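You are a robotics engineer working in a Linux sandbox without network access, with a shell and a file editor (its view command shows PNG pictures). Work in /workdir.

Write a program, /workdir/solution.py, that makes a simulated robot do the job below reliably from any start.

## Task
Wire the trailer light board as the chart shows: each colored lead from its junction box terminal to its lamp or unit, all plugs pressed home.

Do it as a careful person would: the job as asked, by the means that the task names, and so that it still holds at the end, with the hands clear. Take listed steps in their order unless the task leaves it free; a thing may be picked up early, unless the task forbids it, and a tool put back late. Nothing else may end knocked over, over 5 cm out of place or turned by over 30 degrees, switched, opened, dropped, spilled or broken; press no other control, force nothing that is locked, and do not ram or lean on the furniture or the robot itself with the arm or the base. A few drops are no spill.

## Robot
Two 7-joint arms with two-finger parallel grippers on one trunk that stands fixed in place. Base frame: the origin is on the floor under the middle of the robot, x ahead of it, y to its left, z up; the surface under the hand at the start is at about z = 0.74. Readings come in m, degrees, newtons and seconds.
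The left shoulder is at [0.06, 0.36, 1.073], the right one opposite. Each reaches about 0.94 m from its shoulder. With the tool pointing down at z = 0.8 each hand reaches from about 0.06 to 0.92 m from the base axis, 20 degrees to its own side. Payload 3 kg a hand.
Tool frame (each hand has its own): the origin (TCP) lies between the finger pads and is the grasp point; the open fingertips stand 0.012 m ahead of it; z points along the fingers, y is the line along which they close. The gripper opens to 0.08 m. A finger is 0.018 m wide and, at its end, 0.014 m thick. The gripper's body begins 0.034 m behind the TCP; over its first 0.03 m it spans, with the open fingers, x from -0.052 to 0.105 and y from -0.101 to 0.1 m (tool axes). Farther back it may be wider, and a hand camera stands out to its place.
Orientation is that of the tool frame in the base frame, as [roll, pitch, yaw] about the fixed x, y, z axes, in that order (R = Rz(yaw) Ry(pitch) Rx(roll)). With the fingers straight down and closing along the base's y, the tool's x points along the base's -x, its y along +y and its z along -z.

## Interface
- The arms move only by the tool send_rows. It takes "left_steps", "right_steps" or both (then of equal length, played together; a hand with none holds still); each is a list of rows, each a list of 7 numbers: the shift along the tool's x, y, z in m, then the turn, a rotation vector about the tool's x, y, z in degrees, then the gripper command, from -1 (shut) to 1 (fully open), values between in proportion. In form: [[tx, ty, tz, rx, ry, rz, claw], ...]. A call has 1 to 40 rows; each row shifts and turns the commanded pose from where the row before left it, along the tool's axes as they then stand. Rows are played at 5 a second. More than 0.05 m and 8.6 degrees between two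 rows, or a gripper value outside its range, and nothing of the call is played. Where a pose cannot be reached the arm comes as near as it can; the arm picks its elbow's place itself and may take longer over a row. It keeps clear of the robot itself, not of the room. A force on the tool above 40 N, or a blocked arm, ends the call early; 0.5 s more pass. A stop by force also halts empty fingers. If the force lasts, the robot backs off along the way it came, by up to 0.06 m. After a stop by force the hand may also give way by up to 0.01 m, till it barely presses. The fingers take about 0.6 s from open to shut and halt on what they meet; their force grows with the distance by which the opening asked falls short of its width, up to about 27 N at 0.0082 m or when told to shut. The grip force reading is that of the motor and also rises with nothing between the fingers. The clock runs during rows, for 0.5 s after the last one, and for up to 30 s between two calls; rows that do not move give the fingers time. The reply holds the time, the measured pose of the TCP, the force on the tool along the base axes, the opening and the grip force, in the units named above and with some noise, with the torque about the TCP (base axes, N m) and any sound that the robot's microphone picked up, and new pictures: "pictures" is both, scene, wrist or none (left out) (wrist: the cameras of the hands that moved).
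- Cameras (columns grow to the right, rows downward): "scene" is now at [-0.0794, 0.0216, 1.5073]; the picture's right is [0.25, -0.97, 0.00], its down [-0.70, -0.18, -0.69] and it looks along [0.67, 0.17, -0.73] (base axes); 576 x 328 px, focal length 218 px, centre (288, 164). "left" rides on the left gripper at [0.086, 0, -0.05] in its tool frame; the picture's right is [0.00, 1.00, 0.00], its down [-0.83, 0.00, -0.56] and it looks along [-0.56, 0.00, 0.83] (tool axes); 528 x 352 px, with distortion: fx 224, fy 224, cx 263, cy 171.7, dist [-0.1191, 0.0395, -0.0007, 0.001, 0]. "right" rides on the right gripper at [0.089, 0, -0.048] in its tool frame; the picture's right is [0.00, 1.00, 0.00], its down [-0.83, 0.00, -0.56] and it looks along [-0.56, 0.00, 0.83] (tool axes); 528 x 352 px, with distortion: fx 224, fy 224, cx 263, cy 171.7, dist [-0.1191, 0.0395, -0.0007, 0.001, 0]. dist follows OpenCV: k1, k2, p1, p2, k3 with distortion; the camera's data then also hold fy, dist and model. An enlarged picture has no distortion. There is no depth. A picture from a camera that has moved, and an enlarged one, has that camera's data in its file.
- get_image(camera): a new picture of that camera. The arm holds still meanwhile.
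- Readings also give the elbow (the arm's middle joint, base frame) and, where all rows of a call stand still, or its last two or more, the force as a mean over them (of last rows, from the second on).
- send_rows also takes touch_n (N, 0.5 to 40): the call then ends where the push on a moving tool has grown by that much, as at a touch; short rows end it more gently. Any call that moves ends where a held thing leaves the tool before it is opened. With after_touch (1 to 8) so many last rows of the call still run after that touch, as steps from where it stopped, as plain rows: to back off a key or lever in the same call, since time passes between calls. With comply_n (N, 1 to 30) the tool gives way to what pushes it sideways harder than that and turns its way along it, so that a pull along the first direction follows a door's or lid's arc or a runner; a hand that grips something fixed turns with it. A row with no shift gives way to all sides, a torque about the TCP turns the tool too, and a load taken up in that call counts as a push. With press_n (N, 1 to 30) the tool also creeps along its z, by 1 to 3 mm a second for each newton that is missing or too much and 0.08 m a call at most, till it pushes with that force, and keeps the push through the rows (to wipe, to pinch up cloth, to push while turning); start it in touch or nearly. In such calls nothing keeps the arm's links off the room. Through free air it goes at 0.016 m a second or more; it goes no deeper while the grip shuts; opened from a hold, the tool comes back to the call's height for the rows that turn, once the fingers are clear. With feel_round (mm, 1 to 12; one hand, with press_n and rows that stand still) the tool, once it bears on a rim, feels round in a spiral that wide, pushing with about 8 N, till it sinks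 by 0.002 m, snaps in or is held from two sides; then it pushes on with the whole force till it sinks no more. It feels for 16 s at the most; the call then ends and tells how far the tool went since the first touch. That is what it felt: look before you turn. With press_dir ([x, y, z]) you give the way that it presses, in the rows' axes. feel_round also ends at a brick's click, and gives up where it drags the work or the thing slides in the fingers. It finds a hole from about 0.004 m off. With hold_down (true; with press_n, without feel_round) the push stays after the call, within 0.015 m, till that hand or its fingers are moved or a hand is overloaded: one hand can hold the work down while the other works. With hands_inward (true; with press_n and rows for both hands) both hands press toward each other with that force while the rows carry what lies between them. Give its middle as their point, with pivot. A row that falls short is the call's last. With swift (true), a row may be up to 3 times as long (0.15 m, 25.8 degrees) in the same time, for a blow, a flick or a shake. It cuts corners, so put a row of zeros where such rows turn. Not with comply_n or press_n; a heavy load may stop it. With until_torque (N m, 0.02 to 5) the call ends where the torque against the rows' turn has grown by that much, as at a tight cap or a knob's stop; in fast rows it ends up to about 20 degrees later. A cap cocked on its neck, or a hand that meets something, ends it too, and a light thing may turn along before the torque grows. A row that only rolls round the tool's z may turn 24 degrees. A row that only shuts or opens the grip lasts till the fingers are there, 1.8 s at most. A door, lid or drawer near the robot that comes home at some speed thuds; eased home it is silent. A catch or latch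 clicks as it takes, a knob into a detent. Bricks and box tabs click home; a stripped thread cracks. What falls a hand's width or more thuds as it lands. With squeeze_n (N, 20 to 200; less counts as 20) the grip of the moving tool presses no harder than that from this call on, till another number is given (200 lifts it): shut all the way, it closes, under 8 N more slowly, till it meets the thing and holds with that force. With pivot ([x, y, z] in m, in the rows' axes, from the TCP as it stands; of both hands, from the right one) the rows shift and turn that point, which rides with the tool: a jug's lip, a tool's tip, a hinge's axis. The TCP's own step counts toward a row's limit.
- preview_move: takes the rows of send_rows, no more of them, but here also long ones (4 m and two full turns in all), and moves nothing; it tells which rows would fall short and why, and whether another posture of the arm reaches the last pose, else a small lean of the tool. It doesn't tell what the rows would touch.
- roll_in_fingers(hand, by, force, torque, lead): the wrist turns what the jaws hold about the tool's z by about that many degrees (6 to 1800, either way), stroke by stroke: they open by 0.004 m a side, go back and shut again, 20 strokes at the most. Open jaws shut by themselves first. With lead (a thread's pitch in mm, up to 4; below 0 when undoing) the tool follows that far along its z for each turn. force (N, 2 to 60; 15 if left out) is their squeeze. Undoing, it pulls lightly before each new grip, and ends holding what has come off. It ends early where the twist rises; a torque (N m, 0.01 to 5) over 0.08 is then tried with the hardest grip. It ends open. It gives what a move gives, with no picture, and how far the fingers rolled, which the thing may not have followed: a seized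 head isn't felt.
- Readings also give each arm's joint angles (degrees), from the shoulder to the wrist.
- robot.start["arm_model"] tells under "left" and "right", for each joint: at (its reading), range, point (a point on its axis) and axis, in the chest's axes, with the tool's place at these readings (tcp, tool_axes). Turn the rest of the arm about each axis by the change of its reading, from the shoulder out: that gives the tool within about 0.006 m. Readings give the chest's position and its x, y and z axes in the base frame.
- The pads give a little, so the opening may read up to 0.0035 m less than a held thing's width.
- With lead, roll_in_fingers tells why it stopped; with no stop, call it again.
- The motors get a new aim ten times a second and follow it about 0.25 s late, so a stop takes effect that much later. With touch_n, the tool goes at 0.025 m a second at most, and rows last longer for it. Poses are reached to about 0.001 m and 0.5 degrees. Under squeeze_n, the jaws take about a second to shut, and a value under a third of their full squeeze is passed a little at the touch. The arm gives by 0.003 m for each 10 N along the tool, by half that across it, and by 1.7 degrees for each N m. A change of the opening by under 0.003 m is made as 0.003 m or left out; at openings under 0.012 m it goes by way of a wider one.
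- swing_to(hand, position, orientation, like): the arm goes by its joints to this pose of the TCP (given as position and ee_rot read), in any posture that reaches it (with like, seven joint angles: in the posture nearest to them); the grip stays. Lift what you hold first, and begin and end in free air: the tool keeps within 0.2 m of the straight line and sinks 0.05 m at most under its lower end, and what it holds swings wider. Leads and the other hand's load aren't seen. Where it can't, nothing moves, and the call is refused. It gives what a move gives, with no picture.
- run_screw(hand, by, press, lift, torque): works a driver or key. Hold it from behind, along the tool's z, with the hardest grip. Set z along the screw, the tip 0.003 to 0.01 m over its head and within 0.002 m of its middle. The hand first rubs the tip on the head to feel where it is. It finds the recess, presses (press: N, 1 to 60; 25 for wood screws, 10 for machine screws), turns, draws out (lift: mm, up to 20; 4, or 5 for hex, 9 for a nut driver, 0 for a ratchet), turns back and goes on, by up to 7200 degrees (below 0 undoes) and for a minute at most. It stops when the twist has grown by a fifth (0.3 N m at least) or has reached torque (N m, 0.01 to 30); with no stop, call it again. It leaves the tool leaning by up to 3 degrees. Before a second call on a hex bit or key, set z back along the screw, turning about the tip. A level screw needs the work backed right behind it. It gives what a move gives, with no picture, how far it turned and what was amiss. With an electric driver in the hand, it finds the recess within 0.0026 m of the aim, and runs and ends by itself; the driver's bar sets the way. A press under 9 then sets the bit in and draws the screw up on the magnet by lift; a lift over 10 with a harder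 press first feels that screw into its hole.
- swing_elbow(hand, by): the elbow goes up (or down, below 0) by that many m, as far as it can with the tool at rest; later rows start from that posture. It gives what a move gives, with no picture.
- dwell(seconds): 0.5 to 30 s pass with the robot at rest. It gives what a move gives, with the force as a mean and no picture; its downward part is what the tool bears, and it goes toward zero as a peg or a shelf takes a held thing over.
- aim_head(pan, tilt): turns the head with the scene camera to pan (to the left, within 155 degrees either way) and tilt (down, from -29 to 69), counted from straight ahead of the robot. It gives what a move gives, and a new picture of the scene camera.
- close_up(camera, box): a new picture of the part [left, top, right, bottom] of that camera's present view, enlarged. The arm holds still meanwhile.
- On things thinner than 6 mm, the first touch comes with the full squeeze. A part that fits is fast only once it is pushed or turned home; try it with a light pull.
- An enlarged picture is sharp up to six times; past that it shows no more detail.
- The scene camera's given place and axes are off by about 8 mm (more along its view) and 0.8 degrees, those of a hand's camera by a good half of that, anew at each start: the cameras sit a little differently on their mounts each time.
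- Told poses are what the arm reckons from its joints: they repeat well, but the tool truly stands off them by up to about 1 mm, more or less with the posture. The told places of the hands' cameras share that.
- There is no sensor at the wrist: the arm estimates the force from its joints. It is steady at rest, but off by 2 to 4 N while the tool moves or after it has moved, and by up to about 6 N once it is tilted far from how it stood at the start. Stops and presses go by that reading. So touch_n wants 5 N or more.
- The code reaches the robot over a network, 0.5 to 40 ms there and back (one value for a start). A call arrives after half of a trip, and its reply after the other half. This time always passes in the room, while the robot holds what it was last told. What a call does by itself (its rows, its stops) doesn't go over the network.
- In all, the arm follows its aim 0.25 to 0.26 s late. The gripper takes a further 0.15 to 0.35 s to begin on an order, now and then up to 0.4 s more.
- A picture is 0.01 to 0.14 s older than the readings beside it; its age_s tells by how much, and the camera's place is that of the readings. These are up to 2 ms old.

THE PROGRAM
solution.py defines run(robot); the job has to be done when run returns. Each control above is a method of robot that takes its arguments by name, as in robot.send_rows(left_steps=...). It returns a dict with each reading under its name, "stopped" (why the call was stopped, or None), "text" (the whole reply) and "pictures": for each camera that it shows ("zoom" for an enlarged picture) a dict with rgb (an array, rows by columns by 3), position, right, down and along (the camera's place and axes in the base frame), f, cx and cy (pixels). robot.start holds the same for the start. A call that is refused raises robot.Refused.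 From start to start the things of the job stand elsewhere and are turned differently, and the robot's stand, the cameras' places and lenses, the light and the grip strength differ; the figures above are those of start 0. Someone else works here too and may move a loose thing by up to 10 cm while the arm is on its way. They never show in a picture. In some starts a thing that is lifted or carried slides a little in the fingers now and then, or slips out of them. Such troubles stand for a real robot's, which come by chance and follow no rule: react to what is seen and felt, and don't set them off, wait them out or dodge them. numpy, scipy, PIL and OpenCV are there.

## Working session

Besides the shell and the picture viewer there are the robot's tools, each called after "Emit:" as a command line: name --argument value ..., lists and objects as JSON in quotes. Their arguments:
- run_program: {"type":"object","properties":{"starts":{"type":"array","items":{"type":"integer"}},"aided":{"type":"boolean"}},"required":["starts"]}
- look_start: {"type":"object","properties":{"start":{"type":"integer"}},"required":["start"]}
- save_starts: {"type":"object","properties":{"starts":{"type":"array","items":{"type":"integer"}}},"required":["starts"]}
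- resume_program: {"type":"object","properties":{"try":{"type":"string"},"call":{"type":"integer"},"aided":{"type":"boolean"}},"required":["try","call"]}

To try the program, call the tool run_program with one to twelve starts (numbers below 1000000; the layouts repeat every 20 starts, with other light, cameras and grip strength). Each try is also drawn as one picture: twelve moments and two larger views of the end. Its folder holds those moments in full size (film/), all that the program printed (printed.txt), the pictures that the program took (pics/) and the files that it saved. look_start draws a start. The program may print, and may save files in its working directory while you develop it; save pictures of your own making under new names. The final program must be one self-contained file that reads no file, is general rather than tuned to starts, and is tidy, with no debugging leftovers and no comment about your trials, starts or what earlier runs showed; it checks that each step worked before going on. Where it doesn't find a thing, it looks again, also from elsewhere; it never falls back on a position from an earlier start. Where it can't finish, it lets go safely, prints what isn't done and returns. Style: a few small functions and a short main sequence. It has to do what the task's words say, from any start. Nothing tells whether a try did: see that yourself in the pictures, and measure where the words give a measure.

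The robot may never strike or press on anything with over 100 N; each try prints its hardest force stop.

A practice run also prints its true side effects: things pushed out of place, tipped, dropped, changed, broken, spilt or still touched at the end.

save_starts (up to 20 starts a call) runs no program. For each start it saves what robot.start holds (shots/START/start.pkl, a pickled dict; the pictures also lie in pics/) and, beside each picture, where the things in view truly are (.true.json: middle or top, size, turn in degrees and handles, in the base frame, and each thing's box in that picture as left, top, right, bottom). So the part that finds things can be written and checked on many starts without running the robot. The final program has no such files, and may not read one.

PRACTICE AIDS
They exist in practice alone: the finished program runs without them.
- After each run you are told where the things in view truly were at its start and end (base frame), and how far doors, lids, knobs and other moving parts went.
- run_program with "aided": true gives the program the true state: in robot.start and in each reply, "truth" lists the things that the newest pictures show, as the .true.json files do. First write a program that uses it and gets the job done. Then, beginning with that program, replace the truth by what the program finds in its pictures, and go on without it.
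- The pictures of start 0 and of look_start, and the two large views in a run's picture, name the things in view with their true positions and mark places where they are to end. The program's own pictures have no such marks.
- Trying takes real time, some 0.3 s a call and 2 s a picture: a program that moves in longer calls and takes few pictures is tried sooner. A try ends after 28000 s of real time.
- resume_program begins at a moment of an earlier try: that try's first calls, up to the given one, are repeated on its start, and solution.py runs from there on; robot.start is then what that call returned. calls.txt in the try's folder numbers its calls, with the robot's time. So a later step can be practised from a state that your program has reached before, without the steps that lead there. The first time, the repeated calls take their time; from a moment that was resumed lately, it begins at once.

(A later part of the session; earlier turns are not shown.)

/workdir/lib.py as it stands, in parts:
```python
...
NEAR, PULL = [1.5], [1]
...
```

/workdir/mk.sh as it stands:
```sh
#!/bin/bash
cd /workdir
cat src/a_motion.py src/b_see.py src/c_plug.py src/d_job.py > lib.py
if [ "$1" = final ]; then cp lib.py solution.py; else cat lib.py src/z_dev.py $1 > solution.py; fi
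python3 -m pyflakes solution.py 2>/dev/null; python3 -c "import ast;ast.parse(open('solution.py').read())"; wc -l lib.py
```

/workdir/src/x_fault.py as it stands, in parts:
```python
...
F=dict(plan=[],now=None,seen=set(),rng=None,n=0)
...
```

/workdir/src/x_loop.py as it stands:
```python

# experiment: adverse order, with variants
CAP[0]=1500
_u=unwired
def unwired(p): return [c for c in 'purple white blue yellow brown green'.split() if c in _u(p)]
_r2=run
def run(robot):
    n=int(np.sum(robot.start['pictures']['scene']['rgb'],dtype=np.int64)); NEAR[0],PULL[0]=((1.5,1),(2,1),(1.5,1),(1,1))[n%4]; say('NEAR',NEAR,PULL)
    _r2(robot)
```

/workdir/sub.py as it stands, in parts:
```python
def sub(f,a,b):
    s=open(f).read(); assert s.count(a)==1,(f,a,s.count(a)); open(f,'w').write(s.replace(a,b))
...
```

```bash
cd /workdir; cat src/c_plug.py
```

```text
# Colours against the wood: logarithms of red to green and of blue to green, and a share of the brightness.
TINTS = {
    "white": [(-0.21, 0.40, 0.12)], "blue": [(-0.66, 0.95, -0.02)],
    "purple": [(0.17, 1.16, 0.03)], "green": [(-1.0, -0.16, -0.07)],
    "brown": [(0.12, 0.16, -0.05), (0.17, 0.07, -0.09), (0.06, 0.24, 0), (0.22, 0.02, -0.14)],
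    "yellow": [(-0.13, -0.47, 0.04), (-0.20, -0.23, 0.08), (-0.06, -0.75, -0.01)],
    "wood": [(0, 0, 0), (0.05, -0.1, -0.12), (-0.02, 0.13, -0.08), (0.04, -0.06, -0.07), (-0.01, 0.08, -0.07)],
    "other": [(-0.22, 0.5, -0.25), (0.65, -0.1, -0.1)],
}
# A plug's parts as (start, end, radius at the start, radius at the end), measured back from its tip.
PIN, BODY, RELIEF = (0, 0.009, 0.0027, 0.0027), (0.009, 0.038, 0.007, 0.007), (0.038, 0.048, 0.0043, 0.0027)
MIDDLE = 0.0235


class Patch:
    """A square of the table as seen from above: each point's colour, and its distance from bulky things."""
    PITCH = 0.0015

    def __init__(self, views, centre, half):
        self.points, total, seen = grid(centre, half, self.PITCH), 0, 0
        for view in views:
            red, green, blue = view.rgb.transpose(2, 0, 1)
            wood = np.median(view.rgb[(red > 1.3 * blue) & (green > 1.15 * blue)], axis=0)
            r, g, b = np.log((view.sample(self.points) + 10) / (wood + 10)).transpose(2, 0, 1)
            total, seen = total + np.nan_to_num(np.dstack([r - g, b - g, 0.1 * (r + g + b)])), seen + np.isfinite(r)
        tint = total / np.maximum(seen, 1)[..., None]
        gaps = [np.linalg.norm(tint[:, :, None] - samples, axis=3).min(2) for samples in TINTS.values()]
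        self.names = np.array(list(TINTS))[np.argmin(gaps, axis=0)]
        self.wood = np.float32(self.names == "wood")
        self.room = self.PITCH * cv2.distanceTransform(np.uint8(cv2.blur(self.wood, (31, 31)) > 0.25), cv2.DIST_L2, 5)

    def index(self, points):
        cells = ((points - self.points[0, 0])[..., :2] / self.PITCH).round().astype(int)
        return tuple(np.clip(cells, 0, len(self.points) - 1).T)

    def plugs(self, colour):
        """Plugs as (score, middle, direction), best first: a body on bare wood with a cord at its rear."""
        near, directions = grid(np.zeros(3), 0.039, self.PITCH), turn("z", np.arange(0, 360, 12)).apply(AHEAD)
        own, scores = np.float32(self.names == colour), []
        for direction in directions:
            along, across = near @ direction, abs(near @ np.cross(UP, direction))
            rim = (abs(along - 0.006) < 0.021) & (across < 0.014) & ((along > 0.023) | (across > 0.01))
            parts = ((own, (abs(along) < 0.014) & (across < 0.0062)), (self.wood, rim),
                     (own, (abs(along + 0.027) < 0.008) & (across < 0.003)),
                     (own, (abs(along - 0.027) < 0.008) & (across < 0.003)))
            body, around, cord, front = (cv2.filter2D(mask, -1, np.float32(part / part.sum())) for mask, part in parts)
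            scores.append(body ** 2 * around * np.clip(0.3 + cord - front, 0, 1))
        best, which, found = np.max(scores, axis=0) * (self.room > 0.025), np.argmax(scores, axis=0), []
        while best.max() > 0.25:
            peak = np.unravel_index(best.argmax(), best.shape)
            found.append((best[peak], self.points[peak], directions[which[peak]]))
            best[np.linalg.norm(self.points - self.points[peak], axis=2) < 0.05] = 0
        return found

    def foreign(self, colour):
        """Where something else than the wood and the lead of this colour shows."""
        return ndimage.binary_opening(~np.isin(self.names, ("wood", colour)), np.ones((2, 2)))

    def covered(self, colour, point):
        """Whether the lead that is followed from this point goes out of sight before its other end."""
        pieces = ndimage.label(self.names == colour, np.ones((3, 3)))[0]
        return np.linalg.norm(self.points[pieces == pieces[self.index(point)]] - point, axis=1).max() < 0.22


def outline(view, middle, axis):
    """A plug's outline in the picture, as curves: the sides of body and relief, the body's rims and the tip."""
    ray, tip = unit(middle - view.position), middle + MIDDLE * axis
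    side = unit(np.cross(axis, ray))
    bulge = np.cross(axis, side) * np.sign(ray @ axis)
    t = np.linspace(0.08, 0.92, 16)[:, None]
    cos, sin = np.cos(np.pi * t), np.sin(np.pi * t)
    curves = [tip - (start + (end - start) * t) * axis + sign * (first + (last - first) * t) * side
              for start, end, first, last in (BODY, RELIEF) for sign in (1, -1)]
    curves += [tip - back * axis + BODY[2] * (cos * side + sign * sin * bulge)
               for back, sign in ((BODY[0], 1), (BODY[1], -1))]
    curves.append(tip + PIN[2] * (cos * side + sin * np.cross(ray, side) * np.sign(np.cross(ray, side) @ axis) - axis))
    return view.project(np.array(curves))


def edge_strength(view, blur):
    """A function that tells how well the picture's edges follow the outline of a plug, from 0 to 1."""
    smooth = cv2.GaussianBlur(np.log(view.rgb + 20), None, blur)
    slopes = [cv2.Sobel(smooth, -1, dx, 1 - dx, scale=blur / 8) for dx in (1, 0)]

    def strength(middle, axis):
        curves = outline(view, middle, axis)
        along = np.gradient(curves, axis=1)
        along /= np.linalg.norm(along, axis=2, keepdims=True)
        dx, dy = (cv2.remap(slope, np.float32(curves), None, cv2.INTER_LINEAR) for slope in slopes)
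        across = np.linalg.norm(dx * along[..., 1:] - dy * along[..., :1], axis=2)
        return np.average((across / (across + 0.1)).mean(1), weights=[2, 2, 0.5, 0.5, 1.5, 1, 0.5])

    return strength


def fit_plug(view, middle, direction):
    """Middle and direction of a lying plug, refined by fitting its outline to the picture."""
    def place(x):
        return middle + np.r_[x[:2], 0] / 1000, turn("z", x[2]).apply(direction)

    rough, fine, fits = edge_strength(view, 2.5), edge_strength(view, 1.0), []
    tries = product(range(-3, 4), range(-3, 4), range(-12, 13, 4))
    for x in sorted(tries, key=lambda x: -rough(*place(x)))[:4]:
        for strength, reach in ((rough, 0.8), (fine, 0.3)):
            x = minimize(lambda x: -strength(*place(x)), x, method="Nelder-Mead", options={
                "initial_simplex": x + reach * np.r_[np.zeros((1, 3)), np.diag([1, 1, 3])], "xatol": 0.03}).x
        fits.append(place(x))
    return max(fits, key=lambda fit: fine(*fit))
```

```bash
cd /workdir; cat src/d_job.py; cat src/z_dev.py; cat src/x_fault.py; cat src/x_p1.py
```

```text
NEAR, PULL = [1.5], [1]
LEAN = 12  # degrees by which the inserter's hand leans back from an upright plug
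GIVER_TIP = np.array([0.011, 0, 0.0067])
INSERTER_TIP = turn("y", LEAN).apply([0, 0, 0.032]) + [0, 0, 0.005]
STIFFNESS, DRIFT = 3200, 0.000125  # N per m along the tool; m that the hand gives outward per N
ASIDE = 0.035  # m that take the fingers out of a cord's loop
SEARCH = ((0, 0), (0, 0), (2, 0), (-2, 0), (0, 0), (0, 2), (0, -2), (4, 0), (-4, 0), (0, 0), (6, 0), (-6, 0))  # mm


def presenting(giver):
    return facing(giver.outward, -45)


def lamp_yaw(arm, name):
    """The hand bends a cord away from its camera. At this yaw that keeps the loop off the terminals."""
    return NEAR[0] * arm.outward if SOCKETS[name][0] < 0 and SOCKETS[name][1] * arm.side < 0.1 else 0


class Grasp:
    """A way for one hand to take a lying plug by its sides; with flip -1 the camera is over the cord."""

    def __init__(self, arm, colour, middle, direction, flip=1):
        self.arm, self.colour, self.middle, self.direction, self.flip = arm, colour, middle, direction, flip
        point, upright = middle + (MIDDLE - GIVER_TIP[0]) * direction, frame(-UP, flip * direction)
        self.lean = np.radians(np.clip(300 * (arm.stretch(point, upright) - 0.7), 0, 12))
        self.rot = Rotation.from_rotvec(self.lean * unit(np.cross(point - arm.shoulder, UP))) * upright
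        self.place = point - self.rot.apply(UP) * (GIVER_TIP[2] + 0.012 * self.lean)
        self.twist = abs(arm.angles(self.rot)[3] + 65 * arm.side)
        self.hand = self.place + self.rot.apply([(0.1, 0, 0), (-0.03, 0, 0), (0, 0.09, 0), (0, -0.09, 0)])

    @property
    def direct(self):
        """Whether the plug can be passed on as it is, to a hand that reaches its sockets easily or best."""
        own, other = (max(arm.stretch(arm.board.sockets[name] + 0.03 * UP, facing(lamp_yaw(arm, name), -LEAN))
                          - (0.695 if SOCKETS[name][0] > 0 else 0.66) for name in CHART[self.colour])
                      for arm in (self.arm, self.arm.other))
        return self.flip == 1 and self.lean < 0.05 and other < max(own, 0)

    def cost(self, patch):
        """Grows with things under the fingers or near the hand, and with awkwardness for the arm."""
        arm, fingers = self.arm, list(product(np.linspace(-0.011, 0.011, 12), np.linspace(-0.028, 0.028, 29), [0]))
        clutter = patch.foreign(self.colour)[patch.index(self.place + self.rot.apply(fingers))].mean()
        crowding = np.clip(1 - patch.room[patch.index(self.hand)] / 0.05, 0, 1).sum()
        strain = [60 * (arm.stretch(self.place, self.rot) - 0.7), (self.twist - 125) / 15,
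                  20 * (-0.14 - self.middle[1] * arm.side)]
        return 12 * clutter + 3 * crowding + np.maximum(strain, 0).sum() + self.lean


def find_board(robot, arms):
    for pan, tilt in ((10, 46), (-5, 40), (25, 40)):
        robot.aim_head(pan=pan, tilt=tilt)
        view = View(robot.close_up(camera="scene", box=[0, 0, 576, 328])["pictures"]["zoom"])
        for arm in arms:
            try:
                if not arm.board:
                    survey(arm, np.r_[arm.other.board.middle if arm.other.board else spot_board(view), 0])
            except Trouble as trouble:
                print(trouble)
            arm.park()
        if all(arm.board for arm in arms):
            return
    raise Trouble("the board was not found")


def scan(arm, yaw):
    """The arm's half of the table."""
    centre = np.r_[arm.board.middle[:2] + [-0.02, 0.32 * arm.side], arm.board.level]
    arm.gap = 0.08
    aim_camera(arm, centre, facing(yaw * arm.outward, 8), 0.53)
    views = [look(arm, centre + [x, y, 0], 0.16) for x in (-0.15, 0.15) for y in (-0.16, 0.16)]
    arm.park()
    return Patch(views, centre, 0.345)


def choose_grasp(arms, colours, tried):
    """The next plug to take. A lead that was begun goes first. Of easy ones, those go first that are in the way of
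    the work in the strip, then those that lie on top, in the order given.
    """
    work = np.array([arms[0].board.strip + 0.025, 0, arms[0].board.level])
    for yaw in (0, 0.7, -0.3):
        patches, options = [scan(arm, yaw) for arm in arms], []
        for order, colour in enumerate(colours):
            plugs = [(patch, *plug) for patch in patches for plug in patch.plugs(colour)]
            distance = min([0.22] + [np.linalg.norm(middle - work) for _, score, middle, _ in plugs if score > 0.5])
            earlier = [grasp.middle for grasp in tried if grasp.colour == colour]
            begun = bool(tried) and tried[-1].colour == colour
            for (patch, score, middle, direction), arm, flip in product(plugs, arms, (1, -1)):
                grasp = Grasp(arm, colour, middle, direction, flip)
                repeats = sum(np.linalg.norm(place - middle) < 0.02 for place in earlier)
                detour = 0 if grasp.direct else 1 + len(earlier)
                cost = grasp.cost(patch) + 2 * (1 - score) ** 2 + 0.4 * repeats + 0.3 * detour
                rank = max(cost, 1) - 2 * begun, distance, patch.covered(colour, middle), order, cost
                options.append((rank, grasp))
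        if options:
            return min(options, key=lambda option: option[0])[1]
    return None


def sight_plug(arm, colour, centre, radius):
    """Middle and direction of the plug that lies near the centre."""
    view = look(arm, centre, radius)
    plugs = Patch([view], centre, radius).plugs(colour)
    if not plugs:
        raise Trouble(f"the {colour} plug is not where it was expected")
    return fit_plug(view, *max(plugs, key=lambda plug: plug[0] - 0.5 * np.linalg.norm(plug[1] - centre) / radius)[1:])


def pick(plan):
    """Looks closely at the plug and grips it. Returns the grasp as it turned out."""
    arm, colour = plan.arm, plan.colour
    arm.tip = GIVER_TIP
    arm.go((plan.place + 0.08 * UP, plan.rot), gap=0.024, rest=2, loose=True)
    middle, direction = sight_plug(arm, colour, plan.middle, 0.055)
    if np.linalg.norm(middle - plan.middle) > 0.025 or abs(direction @ plan.direction) < 0.8:
        raise Trouble(f"the {colour} plug lies otherwise than it seemed")
    grasp = Grasp(arm, colour, middle, direction, plan.flip * np.sign(direction @ plan.direction))
    with suppress(Trouble):
        arm.go((grasp.place - 0.04 * grasp.rot.apply(UP), grasp.rot), (grasp.place, grasp.rot), step=0.004, rest=1,
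               touch_n=10)
    if np.linalg.norm(arm.pose[0] - grasp.place) > 0.004:
        raise Trouble(f"the fingers did not get down to the {colour} plug")
    arm.grip(0)
    if not arm.holds:
        raise Trouble(f"the {colour} plug was not gripped")
    arm.tip = GIVER_TIP * [grasp.flip, 1, 1]
    return grasp


def hoist(arm):
    """Lifts a lead by one plug till it hangs free, and brings it over the strip."""
    (x, y, z), rot = arm.pose
    strip, height = arm.board.strip, min(z + 0.29, arm.board.level + 0.4)
    arm.go((np.array([x + np.clip(strip - x, -0.05, 0.05), y, height]), rot), (np.array([strip, y, height]), rot),
           step=0.015, loose=True)


def lay(arm, rot):
    """Draws the hanging lead along the strip so that it trails out straight."""
    x, way, low = arm.board.strip - 0.03, arm.side * np.sign(arm.tip[0]), arm.board.level + arm.tip[2] + 0.004
    path = [(np.array([x, y * way, low + z]), rot) for y, z in ((-0.02, 0.17), (0.12, 0.04), (0.24, 0.01), (0.22, 0))]
    arm.go((np.array([x, -0.06 * way, arm.board.level + 0.28]), rot))
    arm.go(*path[:2], step=0.025)
    arm.go(*path[2:], step=0.005, touch_n=10)


def take_free_end(holder, colour, rot, flips):
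    """One hand lays its lead out, and the other picks up the plug at the free end, with one of the flips."""
    arm, board = holder.other, holder.other.board
    arm.go((np.array([board.strip, 0.36 * arm.side, 1.0]), facing(arm.outward)))
    lay(holder, rot)
    centre = np.array([board.strip, 0.02 * holder.side, board.level])
    aim_camera(arm, centre, facing(arm.outward), 0.27)
    plug = sight_plug(arm, colour, centre, 0.13)
    for grasp in [Grasp(arm, colour, *plug, flip) for flip in flips]:
        x, y, _ = grasp.hand.T
        clear = np.min((holder.pose[0][1] - y) * holder.side) > 0.08 and x.max() < board.middle[0] - 0.09
        if clear and grasp.twist < 145 and pick(grasp).flip in flips:
            return
    raise Trouble(f"the free {colour} plug lies askew")


def straighten(arm, colour, sway):
    """Pulls the kinks out of a lead with both hands, and leaves it lying in the strip."""
    hoist(arm)
    take_free_end(arm, colour, facing(arm.outward + sway), (1, -1))
    x, low = arm.board.strip - 0.02, arm.board.level + GIVER_TIP[2] + 0.004
    hands = {hand: facing(hand.outward * (1 if hand.tip[0] > 0 else -0.8)) for hand in (arm, arm.other)}
    move({hand: [(hand.pose[0] + 0.05 * UP, hand.pose[1]), (np.array([x, 0.13 * hand.side, low + 0.05]), rot)]
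          for hand, rot in hands.items()}, step=0.015)
    with suppress(Trouble):
        arm.shift(0.06 * arm.side * LEFT, step=0.0015, touch_n=6)
    move({hand: [(np.r_[hand.pose[0][:2], low] - 0.003 * hand.side * LEFT, rot)] for hand, rot in hands.items()},
         step=0.005, touch_n=10)
    for hand in hands:
        hand.grip(0.026)


def hand_over(giver, place):
    """The giver presents its plug at the place, and the other hand takes it by the rear."""
    inserter = giver.other
    giver.go((place, presenting(giver)), step=0.03, rest=2)
    p, rot = giver.pose
    hold = frame(rot.apply(AHEAD), -AHEAD) * turn("y", -LEAN)
    meet = p + rot.apply(GIVER_TIP) - hold.apply(INSERTER_TIP)
    inserter.go((meet + hold.apply([0.05, 0, -0.07]), hold), gap=0.036, rest=2)
    inserter.go((meet + hold.apply([0.04, 0, -0.008]), hold), (meet, hold), step=0.015, rest=2)
    inserter.grip(0)
    if not inserter.holds:
        inserter.grip(0.036)
        raise Trouble("the plug was not taken over")
    tip = giver.pose[0] + giver.pose[1].apply(GIVER_TIP)
    inserter.tip = inserter.pose[1].inv().apply(tip - inserter.pose[0]) * [1, 0, 1]
    giver.grip(0.034)
    giver.go((p + rot.apply([0.02, 0, -0.05]), rot), (p + [0, 0.25 * giver.side, 0.06], facing(giver.outward, -20)))


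def carry(giver, socket):
    """Both hands carry the lead to the socket, the giver keeping its end out of the way."""
    inserter = giver.other
    rot, beside = facing(inserter.outward, -LEAN), np.array([-0.04, 0.12 * giver.side, 0.02])
    way = [np.r_[p[:2], socket[2] + 0.18] for p in (inserter.pose[0], socket)]
    move({inserter: [(p, rot) for p in way + [socket + 0.07 * UP]],
          giver: [(p + beside, presenting(giver)) for p in way + [socket + 0.11 * UP]]}, step=0.03)


def press(arm, aim, rot):
    """Presses straight down by small steps, then eases off. Tells whether the plug snapped home."""
    unloaded, outward = arm.read("ft_force"), unit((aim - arm.shoulder) * [1, 1, 0])
    arm.go((aim + 0.001 * UP, rot), step=0.006, rest=2, loose=True)
    aim, touch, snapped = aim.copy(), None, False
    for _ in range(18):
        force, height = arm.read("ft_force") - unloaded, arm.pose[0][2]
        if touch is None and force[2] > 4:
            touch = height
        sunk = 0 if touch is None else touch - height
        if snapped or force[2] > (28 if sunk > 0.0008 else 13) or sunk > 0.011 or aim[2] - height > 0.016:
            break
        if sunk > 0.0008:
            aim[:2] += (force[:2] - np.clip(force[:2], -3, 3)) / (2 * STIFFNESS)
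        more = min(6, 31 - force[2]) * (UP / STIFFNESS + DRIFT * outward * (touch is not None))
        arm.go((np.r_[aim[:2], height] - more, rot), rest=2, loose=True)
        snapped = "snap" in arm.readings["text"]
    load = (arm.read("ft_force") - unloaded)[2]
    arm.shift(load * (UP / STIFFNESS + DRIFT * outward), rest=2, loose=True)
    return snapped


def insert(arm, name, yaw, plugged):
    """Presses the held plug home and opens the hand.

    Further tries feel round the socket. They come in from the side, in case a cord was pushed down under the plug.
    """
    rot = facing(yaw, -LEAN)
    for number, (x, y) in enumerate(SEARCH):
        aim = arm.board.sockets[name] - rot.apply(arm.tip) + facing(yaw).apply([x, y, 0]) / 1000
        aside = 0.035 * (-1) ** number * AHEAD
        path = [aside + 0.07 * UP, aside + 0.015 * UP] if number else [0.035 * UP]
        arm.go(*[(aim + by, rot) for by in path + [0.012 * UP]], step=0.012, rest=2)
        if not arm.holds:
            break
        plugged[name] = False
        if press(arm, aim, rot):
            plugged[name] = True
            arm.grip(0.026)
            return
        arm.go((aim + 0.07 * UP, rot), step=0.008, loose=True)
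        del plugged[name]
    raise Trouble(f"the plug did not go home in {name}")


def retreat(arm, aside):
    """Lifts the open hand, first a little toward its camera. If a cord holds it back, it tries other ways out."""
    p, rot = arm.pose
    way, arm.tip = unit(rot.apply(AHEAD) * [1, 1, 0]), np.zeros(3)
    for by in [aside * way, *turn("z", [180, 90, -90]).apply(ASIDE * way)]:
        with suppress(Trouble):
            arm.go((p + by + 0.03 * UP, rot), (p + by + 0.12 * UP, rot), step=0.005, loose=True, touch_n=8)
            return
        arm.go((np.r_[arm.pose[0][:2], p[2] + 0.03], rot), step=0.01, loose=True)
        arm.grip(0.06)
    raise Trouble(f"the {arm.name} hand is caught")


def wire(giver, colour, plugged):
    """Wires the lead that the giver has picked up. If a plug is heard to pop meanwhile, both ends count as loose."""
    inserter, (terminal, lamp) = giver.other, CHART[colour]
    first, second = inserter.board.sockets[terminal], inserter.board.sockets[lamp]
    giver.pops = inserter.pops = 0
    hoist(giver)
    hand_over(giver, np.array([giver.board.strip, 0.06 * giver.side, giver.board.level + 0.275]))
    take_free_end(inserter, colour, facing(inserter.outward, -LEAN), (1,))
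    carry(giver, first)
    insert(inserter, terminal, inserter.outward, plugged)
    retreat(inserter, 0)
    inserter.go((first + [-0.1, 0.13 * inserter.side, 0.2], inserter.pose[1]), step=0.025)
    if second[0] < first[0] and PULL[0]:
        giver.go((first + [-0.165, 0, 0.1], presenting(giver)), step=0.015, rest=2)
    hand_over(giver, first + [-0.09, 0.05 * giver.side, 0.14])
    giver.park()
    yaw = lamp_yaw(inserter, lamp)
    inserter.go(*[(p, facing(yaw, -LEAN)) for p in ((first + second) / 2 + 0.15 * UP, second + 0.1 * UP)], step=0.025)
    insert(inserter, lamp, yaw, plugged)
    retreat(inserter, ASIDE)
    if giver.pops or inserter.pops:
        plugged[terminal] = plugged[lamp] = False


def mend(arms, colour, plugged):
    """Pulls out a plug of a half-wired lead, and presses it in anew if the lead's other end is in a socket too."""
    name, *other_end = sorted(plugged.keys() & CHART[colour], key=plugged.get)
    arm = min(arms, key=lambda arm: arm.stretch(arm.board.sockets[name], DOWN))
    arm.tip, rot = INSERTER_TIP, facing(lamp_yaw(arm, name), -LEAN)
    seat = arm.board.sockets[name] - PIN[1] * UP - rot.apply(arm.tip)
    beside = seat + rot.apply([0.029, 0, -0.032])
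    arm.go((beside + 0.17 * UP, rot), gap=0.028, rest=2)
    arm.go((beside, rot), (seat, rot), step=0.005, rest=2, touch_n=10)
    arm.grip(0)
    if arm.read("opening") < 0.0105:
        del plugged[name]
    if not arm.holds:
        raise Trouble(f"no plug was gripped in {name}")
    plugged[name] = False
    arm.shift(0.025 * UP, step=0.002, rest=2, loose=True)
    del plugged[name]
    if other_end:
        insert(arm, name, lamp_yaw(arm, name), plugged)
        retreat(arm, ASIDE)


def clear_hands(arms, tethered=False):
    """Lets go and parks both hands. A lead that is held and not plugged in is first laid in the strip."""
    for arm in sorted(arms, key=lambda arm: (arm.holds, -arm.pose[0][2])):
        with suppress(Trouble):
            if arm.holds and not (tethered or arm.other.holds):
                hoist(arm)
                lay(arm, facing(arm.outward, 50 * arm.upright))  # tilted, so that the cord drops clear of the fingers
        with suppress(Trouble):
            if arm.gap < 0.026:
                arm.grip(0.05 if arm.holds else 0.026)
            if arm.pose[0][2] < 1.03:
                retreat(arm, ASIDE * arm.upright)
        with suppress(Trouble):
            arm.park()


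def empty_sockets(arms):
    """The sockets whose holes show from any of three sides."""
    arm = min(arms, key=lambda arm: arm.stretch(arm.board.middle, DOWN))
    empty = set()
    for yaw, tilt in ((0, 0), (-0.3, 20), (0.8, 10)):
        aim_camera(arm, arm.board.middle, facing(yaw * arm.outward, tilt), 0.3)
        holes = find_holes(look(arm, arm.board.middle, 0.14), arm.board.middle, 0.15)
        empty |= {name for name, place in arm.board.sockets.items()
                  if np.any(np.linalg.norm(holes - place, axis=1) < 0.0025)}
    arm.park()
    return empty


def unwired(plugged):
    return [colour for colour, names in CHART.items() if not all(map(plugged.get, names))]


def take_turn(grasp, bent, plugged, sway):
    """Picks a lead up and wires it, or straightens it if it was handled before, or just keeps hold of it."""
    grasp.arm.go((np.r_[grasp.place[:2], 1.0], grasp.rot), loose=True)
    grasp = pick(grasp)
    if grasp.colour in bent and grasp.flip == 1:
        straighten(grasp.arm, grasp.colour, sway)
        bent.remove(grasp.colour)
    elif grasp.direct:
        bent.add(grasp.colour)
        wire(grasp.arm, grasp.colour, plugged)


def wire_all(arms, plugged):
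    """Goes round after round, each ending with empty hands and a look at the sockets."""
    tried, bent = [], set()
    for _ in range(28):
        half_wired = [colour for colour in unwired(plugged) if plugged.keys() & CHART[colour]]
        try:
            if half_wired:
                mend(arms, half_wired[0], plugged)
            elif unwired(plugged) and (grasp := choose_grasp(arms, unwired(plugged), tried)):
                tried.append(grasp)
                take_turn(grasp, bent, plugged, sway=(0, 30, -30)[len(tried) % 3])
            else:
                return
        except Trouble as trouble:
            print(trouble)
        clear_hands(arms, tethered=any(plugged.get(name) for colour in unwired(plugged) for name in CHART[colour]))
        for name in empty_sockets(arms):
            plugged.pop(name, None)


def run(robot):
    readings = dict(robot.start)
    plugged = {}  # the sockets that hold a plug, and whether it was heard to snap home
    arms = left, right = [Arm(robot, readings, name) for name in ("left", "right")]
    left.other, right.other = right, left
    try:
        clear_hands(arms)
        find_board(robot, arms)
        wire_all(arms, plugged)
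    except (Trouble, robot.Refused) as trouble:
        print(trouble)
        clear_hands(arms, tethered=True)
    if unwired(plugged):
        print("Not wired:", ", ".join(unwired(plugged)))


# ---------------- development wrapper ----------------
import pickle, time
np.set_printoptions(precision=1, suppress=True, linewidth=220)
LOG=[]; NOTES=open('log.txt','w'); ST=dict(t=0,calls=0,col=None,truth=[],arms=None)
def note(*a): print('%.0f #%d'%(ST['t'],ST['calls']),*a,file=NOTES,flush=True)
_print=print
def say(*a): _print('%.0f #%d'%(ST['t'],ST['calls']),*a); note('SAY',*a)
def extras(r):
    return [l for l in r['text'].split('\n') if not l.startswith(('left_','right_','time_s','chest','head','stops so','left joints allow','right joints allow','picture','truth'))]
class Spy:
    def __init__(s,r): s.r=r; s.start=r.start; s.Refused=r.Refused
    def __getattr__(s,name):
        def f(**k):
            r=getattr(s.r,name)(**k); ST['calls']+=1; ST['t']=r.get('time_s',ST['t'])
            if name=='close_up': ST['truth']=r.get('truth',[])
            if name in('send_rows','swing_to'):
                e=[x for x in extras(r) if x!='heard: snap']
                if any('pop' in x for x in e): say('POP')
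                if e and name=='send_rows' or r['stopped']: note('  !',name,r['stopped'],e)
                for h in('left','right'):
                    if np.linalg.norm(r[h+'_ft_force'])>9 and not ST.get('pressing'): note('  ! force',h,np.array(r[h+'_ft_force']),np.array(r[h+'_position'])*1000)
            return r
        return f
def logged(fn,show=lambda *a:''):
    def f(*a,**k):
        note(fn.__name__,show(*a))
        try: return fn(*a,**k)
        except Trouble as e: note('  TROUBLE in',fn.__name__,e); raise
    return f
_look=look
def look(arm,point,radius,tag=None):
    v=_look(arm,point,radius); p,rot=arm.pose
    pic=dict(v.picture); pic['rgb']=cv2.imencode('.png',np.array(pic['rgb']))[1]
    LOG.append(dict(tag=tag or ST.get('tag'),arm=arm.name,pic=pic,offset=arm.camera_offset,p=p,rot=rot.as_matrix(),truth=ST['truth'],point=np.array(point),radius=radius,col=ST['col'],t=ST['t']))
    return v
def tplug(near):
    T=[t for t in ST['truth'] if t['name']==ST['col']+' plug']
    if not T: return None
    t=min(T,key=lambda t:np.linalg.norm(np.array(t['centre'])-near))
    return np.array(t['centre']),turn('z',t['yaw']).apply(LEFT),t['tilt']
_sight=sight_plug
def sight_plug(arm,colour,centre,radius):
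    ST['tag']='near' if radius<0.08 else 'laid'
    c,d=_sight(arm,colour,centre,radius); t=tplug(c)
    note('  seen',ST['tag'],c*1000,'dir %.0f'%np.degrees(np.arctan2(d[1],d[0])),'' if not t else ('err along/across/z',np.array([(c-t[0])@d,(c-t[0])@np.cross(UP,d),(c-t[0])[2]])*1000,'ang %.0f tilt %d'%(np.degrees(np.arcsin(np.cross(t[1],d)[2]*np.sign(t[1]@d))),t[2])))
    return c,d
_scan=scan
def scan(arm,yaw): ST['tag']='scan'; return _scan(arm,yaw)
_survey=survey
def survey(arm,b):
    ST['tag']='survey'; _survey(arm,b); note('board',arm.name,b[:2]*1000,arm.board.middle*1000,arm.camera_offset*1000)
_choose=choose_grasp; CAP=[2300]
def choose_grasp(*a):
    if ST['t']>CAP[0]: say('TIME CAP'); return None
    pickle.dump(LOG,open('log.pkl','wb')); g=_choose(*a)
    if not g: return g
    ST['col']=g.colour; note('=====',g.colour,g.arm.name,(g.middle-g.arm.board.middle)*1000,'flip',g.flip,'lean %.0f'%np.degrees(g.lean),'direct' if g.direct else 'relay')
    return g
_wire=wire
def wire(g,colour,seated):
    _wire(g,colour,seated); ST.setdefault('done',[]).append(colour[:2]+':'+g.other.name[0])
    look(g.other,g.other.board.sockets[CHART[colour][1]]+0.02*UP,0.06,'after')
_empty=empty_sockets
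def empty_sockets(arms):
    ST['tag']='inspect'; e=_empty(arms); s=set(ST.get('seated',()))
    note('inspect: hidden',set(SOCKETS)-e-s)
    if e&s: say('came out:',e&s)
    return e
_press=press; _move=move
def move(routes,**kw):
    try: _move(routes,**kw)
    finally:
        for a,poses in routes.items():
            if ST.get('pressing'):
                aim,f0,tr=ST['pressing']; tr.append('%s%s%s'%((a.pose[0]-aim)*1000,(a.read('ft_force')-f0).round().astype(int),'SNAP' if 'snap' in a.readings['text'] else ''))
            elif poses and np.linalg.norm(a.pose[0]-poses[-1][0])>0.008: note('  ! short',a.name,(a.pose[0]-poses[-1][0])*1000,a.read('joint angles'))
def press(arm,aim,rot):
    if ST.pop('first',0):
        tip=arm.pose[0]+arm.pose[1].apply(arm.tip)
        look(arm,tip+0.012*UP,0.035,'held'); t=tplug(tip+0.024*UP)
        note('  held: tip-nominal',(arm.tip-INSERTER_TIP)*1000,'' if not t else ('true centre off (tool x,y; up)',np.r_[rot.inv().apply((t[0]-tip)*[1,1,0])[:2],t[0][2]-tip[2]-0.024]*1000,'tilt',t[2]),'open',arm.read('opening')*1000,'grip',arm.read('grip_force'))
    ST['pressing']=(aim,arm.read('ft_force'),[])
    try: ok=_press(arm,aim,rot); ST.setdefault('tries',[]).append('+' if ok else '-'); return ok
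    finally: note('  press',' '.join(ST.pop('pressing')[2]).replace('  ',' ').replace('[ ','['))
_insert=insert
def insert(arm,name,yaw,plugged):
    note('insert',arm.name,name); ST['first']=1
    _insert(arm,name,yaw,plugged)
for n in 'pick hoist lay hand_over take_free_end carry mend straighten clear_hands retreat'.split(): globals()[n]=logged(globals()[n])
_all=wire_all
def wire_all(arms,plugged): ST['seated']=plugged; _all(arms,plugged)
_run=run
def run(robot):
    global print
    print=lambda *a,**k: _print(*a,**k) if 'file' in k else say(*a)
    try: _run(Spy(robot))
    finally:
        pickle.dump(LOG,open('log.pkl','wb')); say(' '.join(ST.get('done',[])),''.join(ST.get('tries',[])),'cpu %.0f'%time.process_time())
    robot.close_up(camera='scene',box=[200,66,420,191])

# ---------------- fault injection (development only) ----------------
FAULTS='hoist top lay carryI carryG after1 lamp slide1 slide2 pop'.split()
F=dict(plan=[],now=None,seen=set(),rng=None,n=0)
def drop(arm):
    say('INJECT drop',F['now'],arm.name); F['now']=None
    arm.grip(0.03); arm.grip(0)
_w2=wire
def wire(g,colour,plugged):
    F['now']=F['plan'].pop() if colour not in F['seen'] and F['plan'] else None; F['seen'].add(colour); F['n']=0
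    _w2(g,colour,plugged)
_h2=hoist
def hoist(arm):
    if F['now']=='hoist':
        arm.shift(F['rng'].uniform(0.08,0.28)*UP,step=0.02); drop(arm); raise Trouble('slipped')
    _h2(arm)
    if F['now']=='top': drop(arm); raise Trouble('slipped')
_l2=lay
def lay(arm,tilt):
    if F['now']=='lay': drop(arm); raise Trouble('slipped')
    _l2(arm,tilt)
_c2=carry
def carry(g,s):
    _c2(g,s)
    if F['now']=='carryI': drop(g.other); raise Trouble('slipped')
    if F['now']=='carryG': drop(g); raise Trouble('slipped')
_ho2=hand_over
def hand_over(g,place):
    global LEAN,INSERTER_TIP
    F['n']+=1
    if F['now']=='after1' and F['n']==2: drop(g)
    if F['now']=='slide%d'%F['n']:
        keep=LEAN,INSERTER_TIP; r=F['rng']; d=np.array([r.uniform(-4,4),0,r.uniform(0,4)])/1000; a=r.uniform(-7,7)
        say('INJECT slide',d*1000,'%.1f deg'%a); F['now']=None
        LEAN=LEAN+a; INSERTER_TIP=turn('y',a).apply(INSERTER_TIP)+d
        try: _ho2(g,place)
        finally: LEAN,INSERTER_TIP=keep
        g.other.tip=INSERTER_TIP
    else: _ho2(g,place)
_i2=insert
def insert(arm,name,yaw,plugged):
    if F['now']=='lamp' and SOCKETS[name][0]: drop(arm)
    _i2(arm,name,yaw,plugged)
    if F['now']=='pop' and SOCKETS[name][0]: say('INJECT pop'); F['now']=None; arm.pops+=1
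_r2=run
def run(robot):
    F['rng']=r=np.random.default_rng(int(np.sum(robot.start['pictures']['scene']['rgb'],dtype=np.int64)))
    F['plan']=plan(r)
    _r2(robot)
def plan(r): return ['lamp']
_u=unwired
def unwired(p): return [] if ST.get('done') else _u(p)
```

```bash
cd /workdir; cat sub.py; cat > e40.py <<'EOF'
from sub import *
sub(D, "NEAR, PULL = [1.5], [1]\n", "")
sub(D, '''    """The hand bends a cord away from its camera. At this yaw that keeps the loop off the terminals."""
    return NEAR[0] * arm.outward if''', '''    """The hand bends a cord away from its camera. This yaw at a lamp or unit keeps the loop off the terminals."""
    return 1.5 * arm.outward if''')
sub(D, '''    if second[0] < first[0] and PULL[0]:
''', '''    if second[0] < first[0]:  # drawn toward the robot first, the cord won't curl round the next terminal
''')
EOF
python3 e40.py; mv src/x_loop.py old/x_loop.py
cat > src/x_p2.py <<'EOF'
def plan(r): return [str(x) for x in r.permutation(['hoist','top','lay','carryI','carryG','after1','lamp'])[:1]]
_u=unwired
def unwired(p):
    u=_u(p)
    return [c for c in u if c in F['seen']] if F['seen'] else u
CAP[0]=1300
EOF
./mk.sh "src/x_fault.py src/x_p2.py"; awk 'length>120' lib.py
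```

```text
def sub(f,a,b):
    s=open(f).read(); assert s.count(a)==1,(f,a,s.count(a)); open(f,'w').write(s.replace(a,b))
A,B,C,D,Z='src/a_motion.py','src/b_see.py','src/c_plug.py','src/d_job.py','src/z_dev.py'
764 lib.py
```

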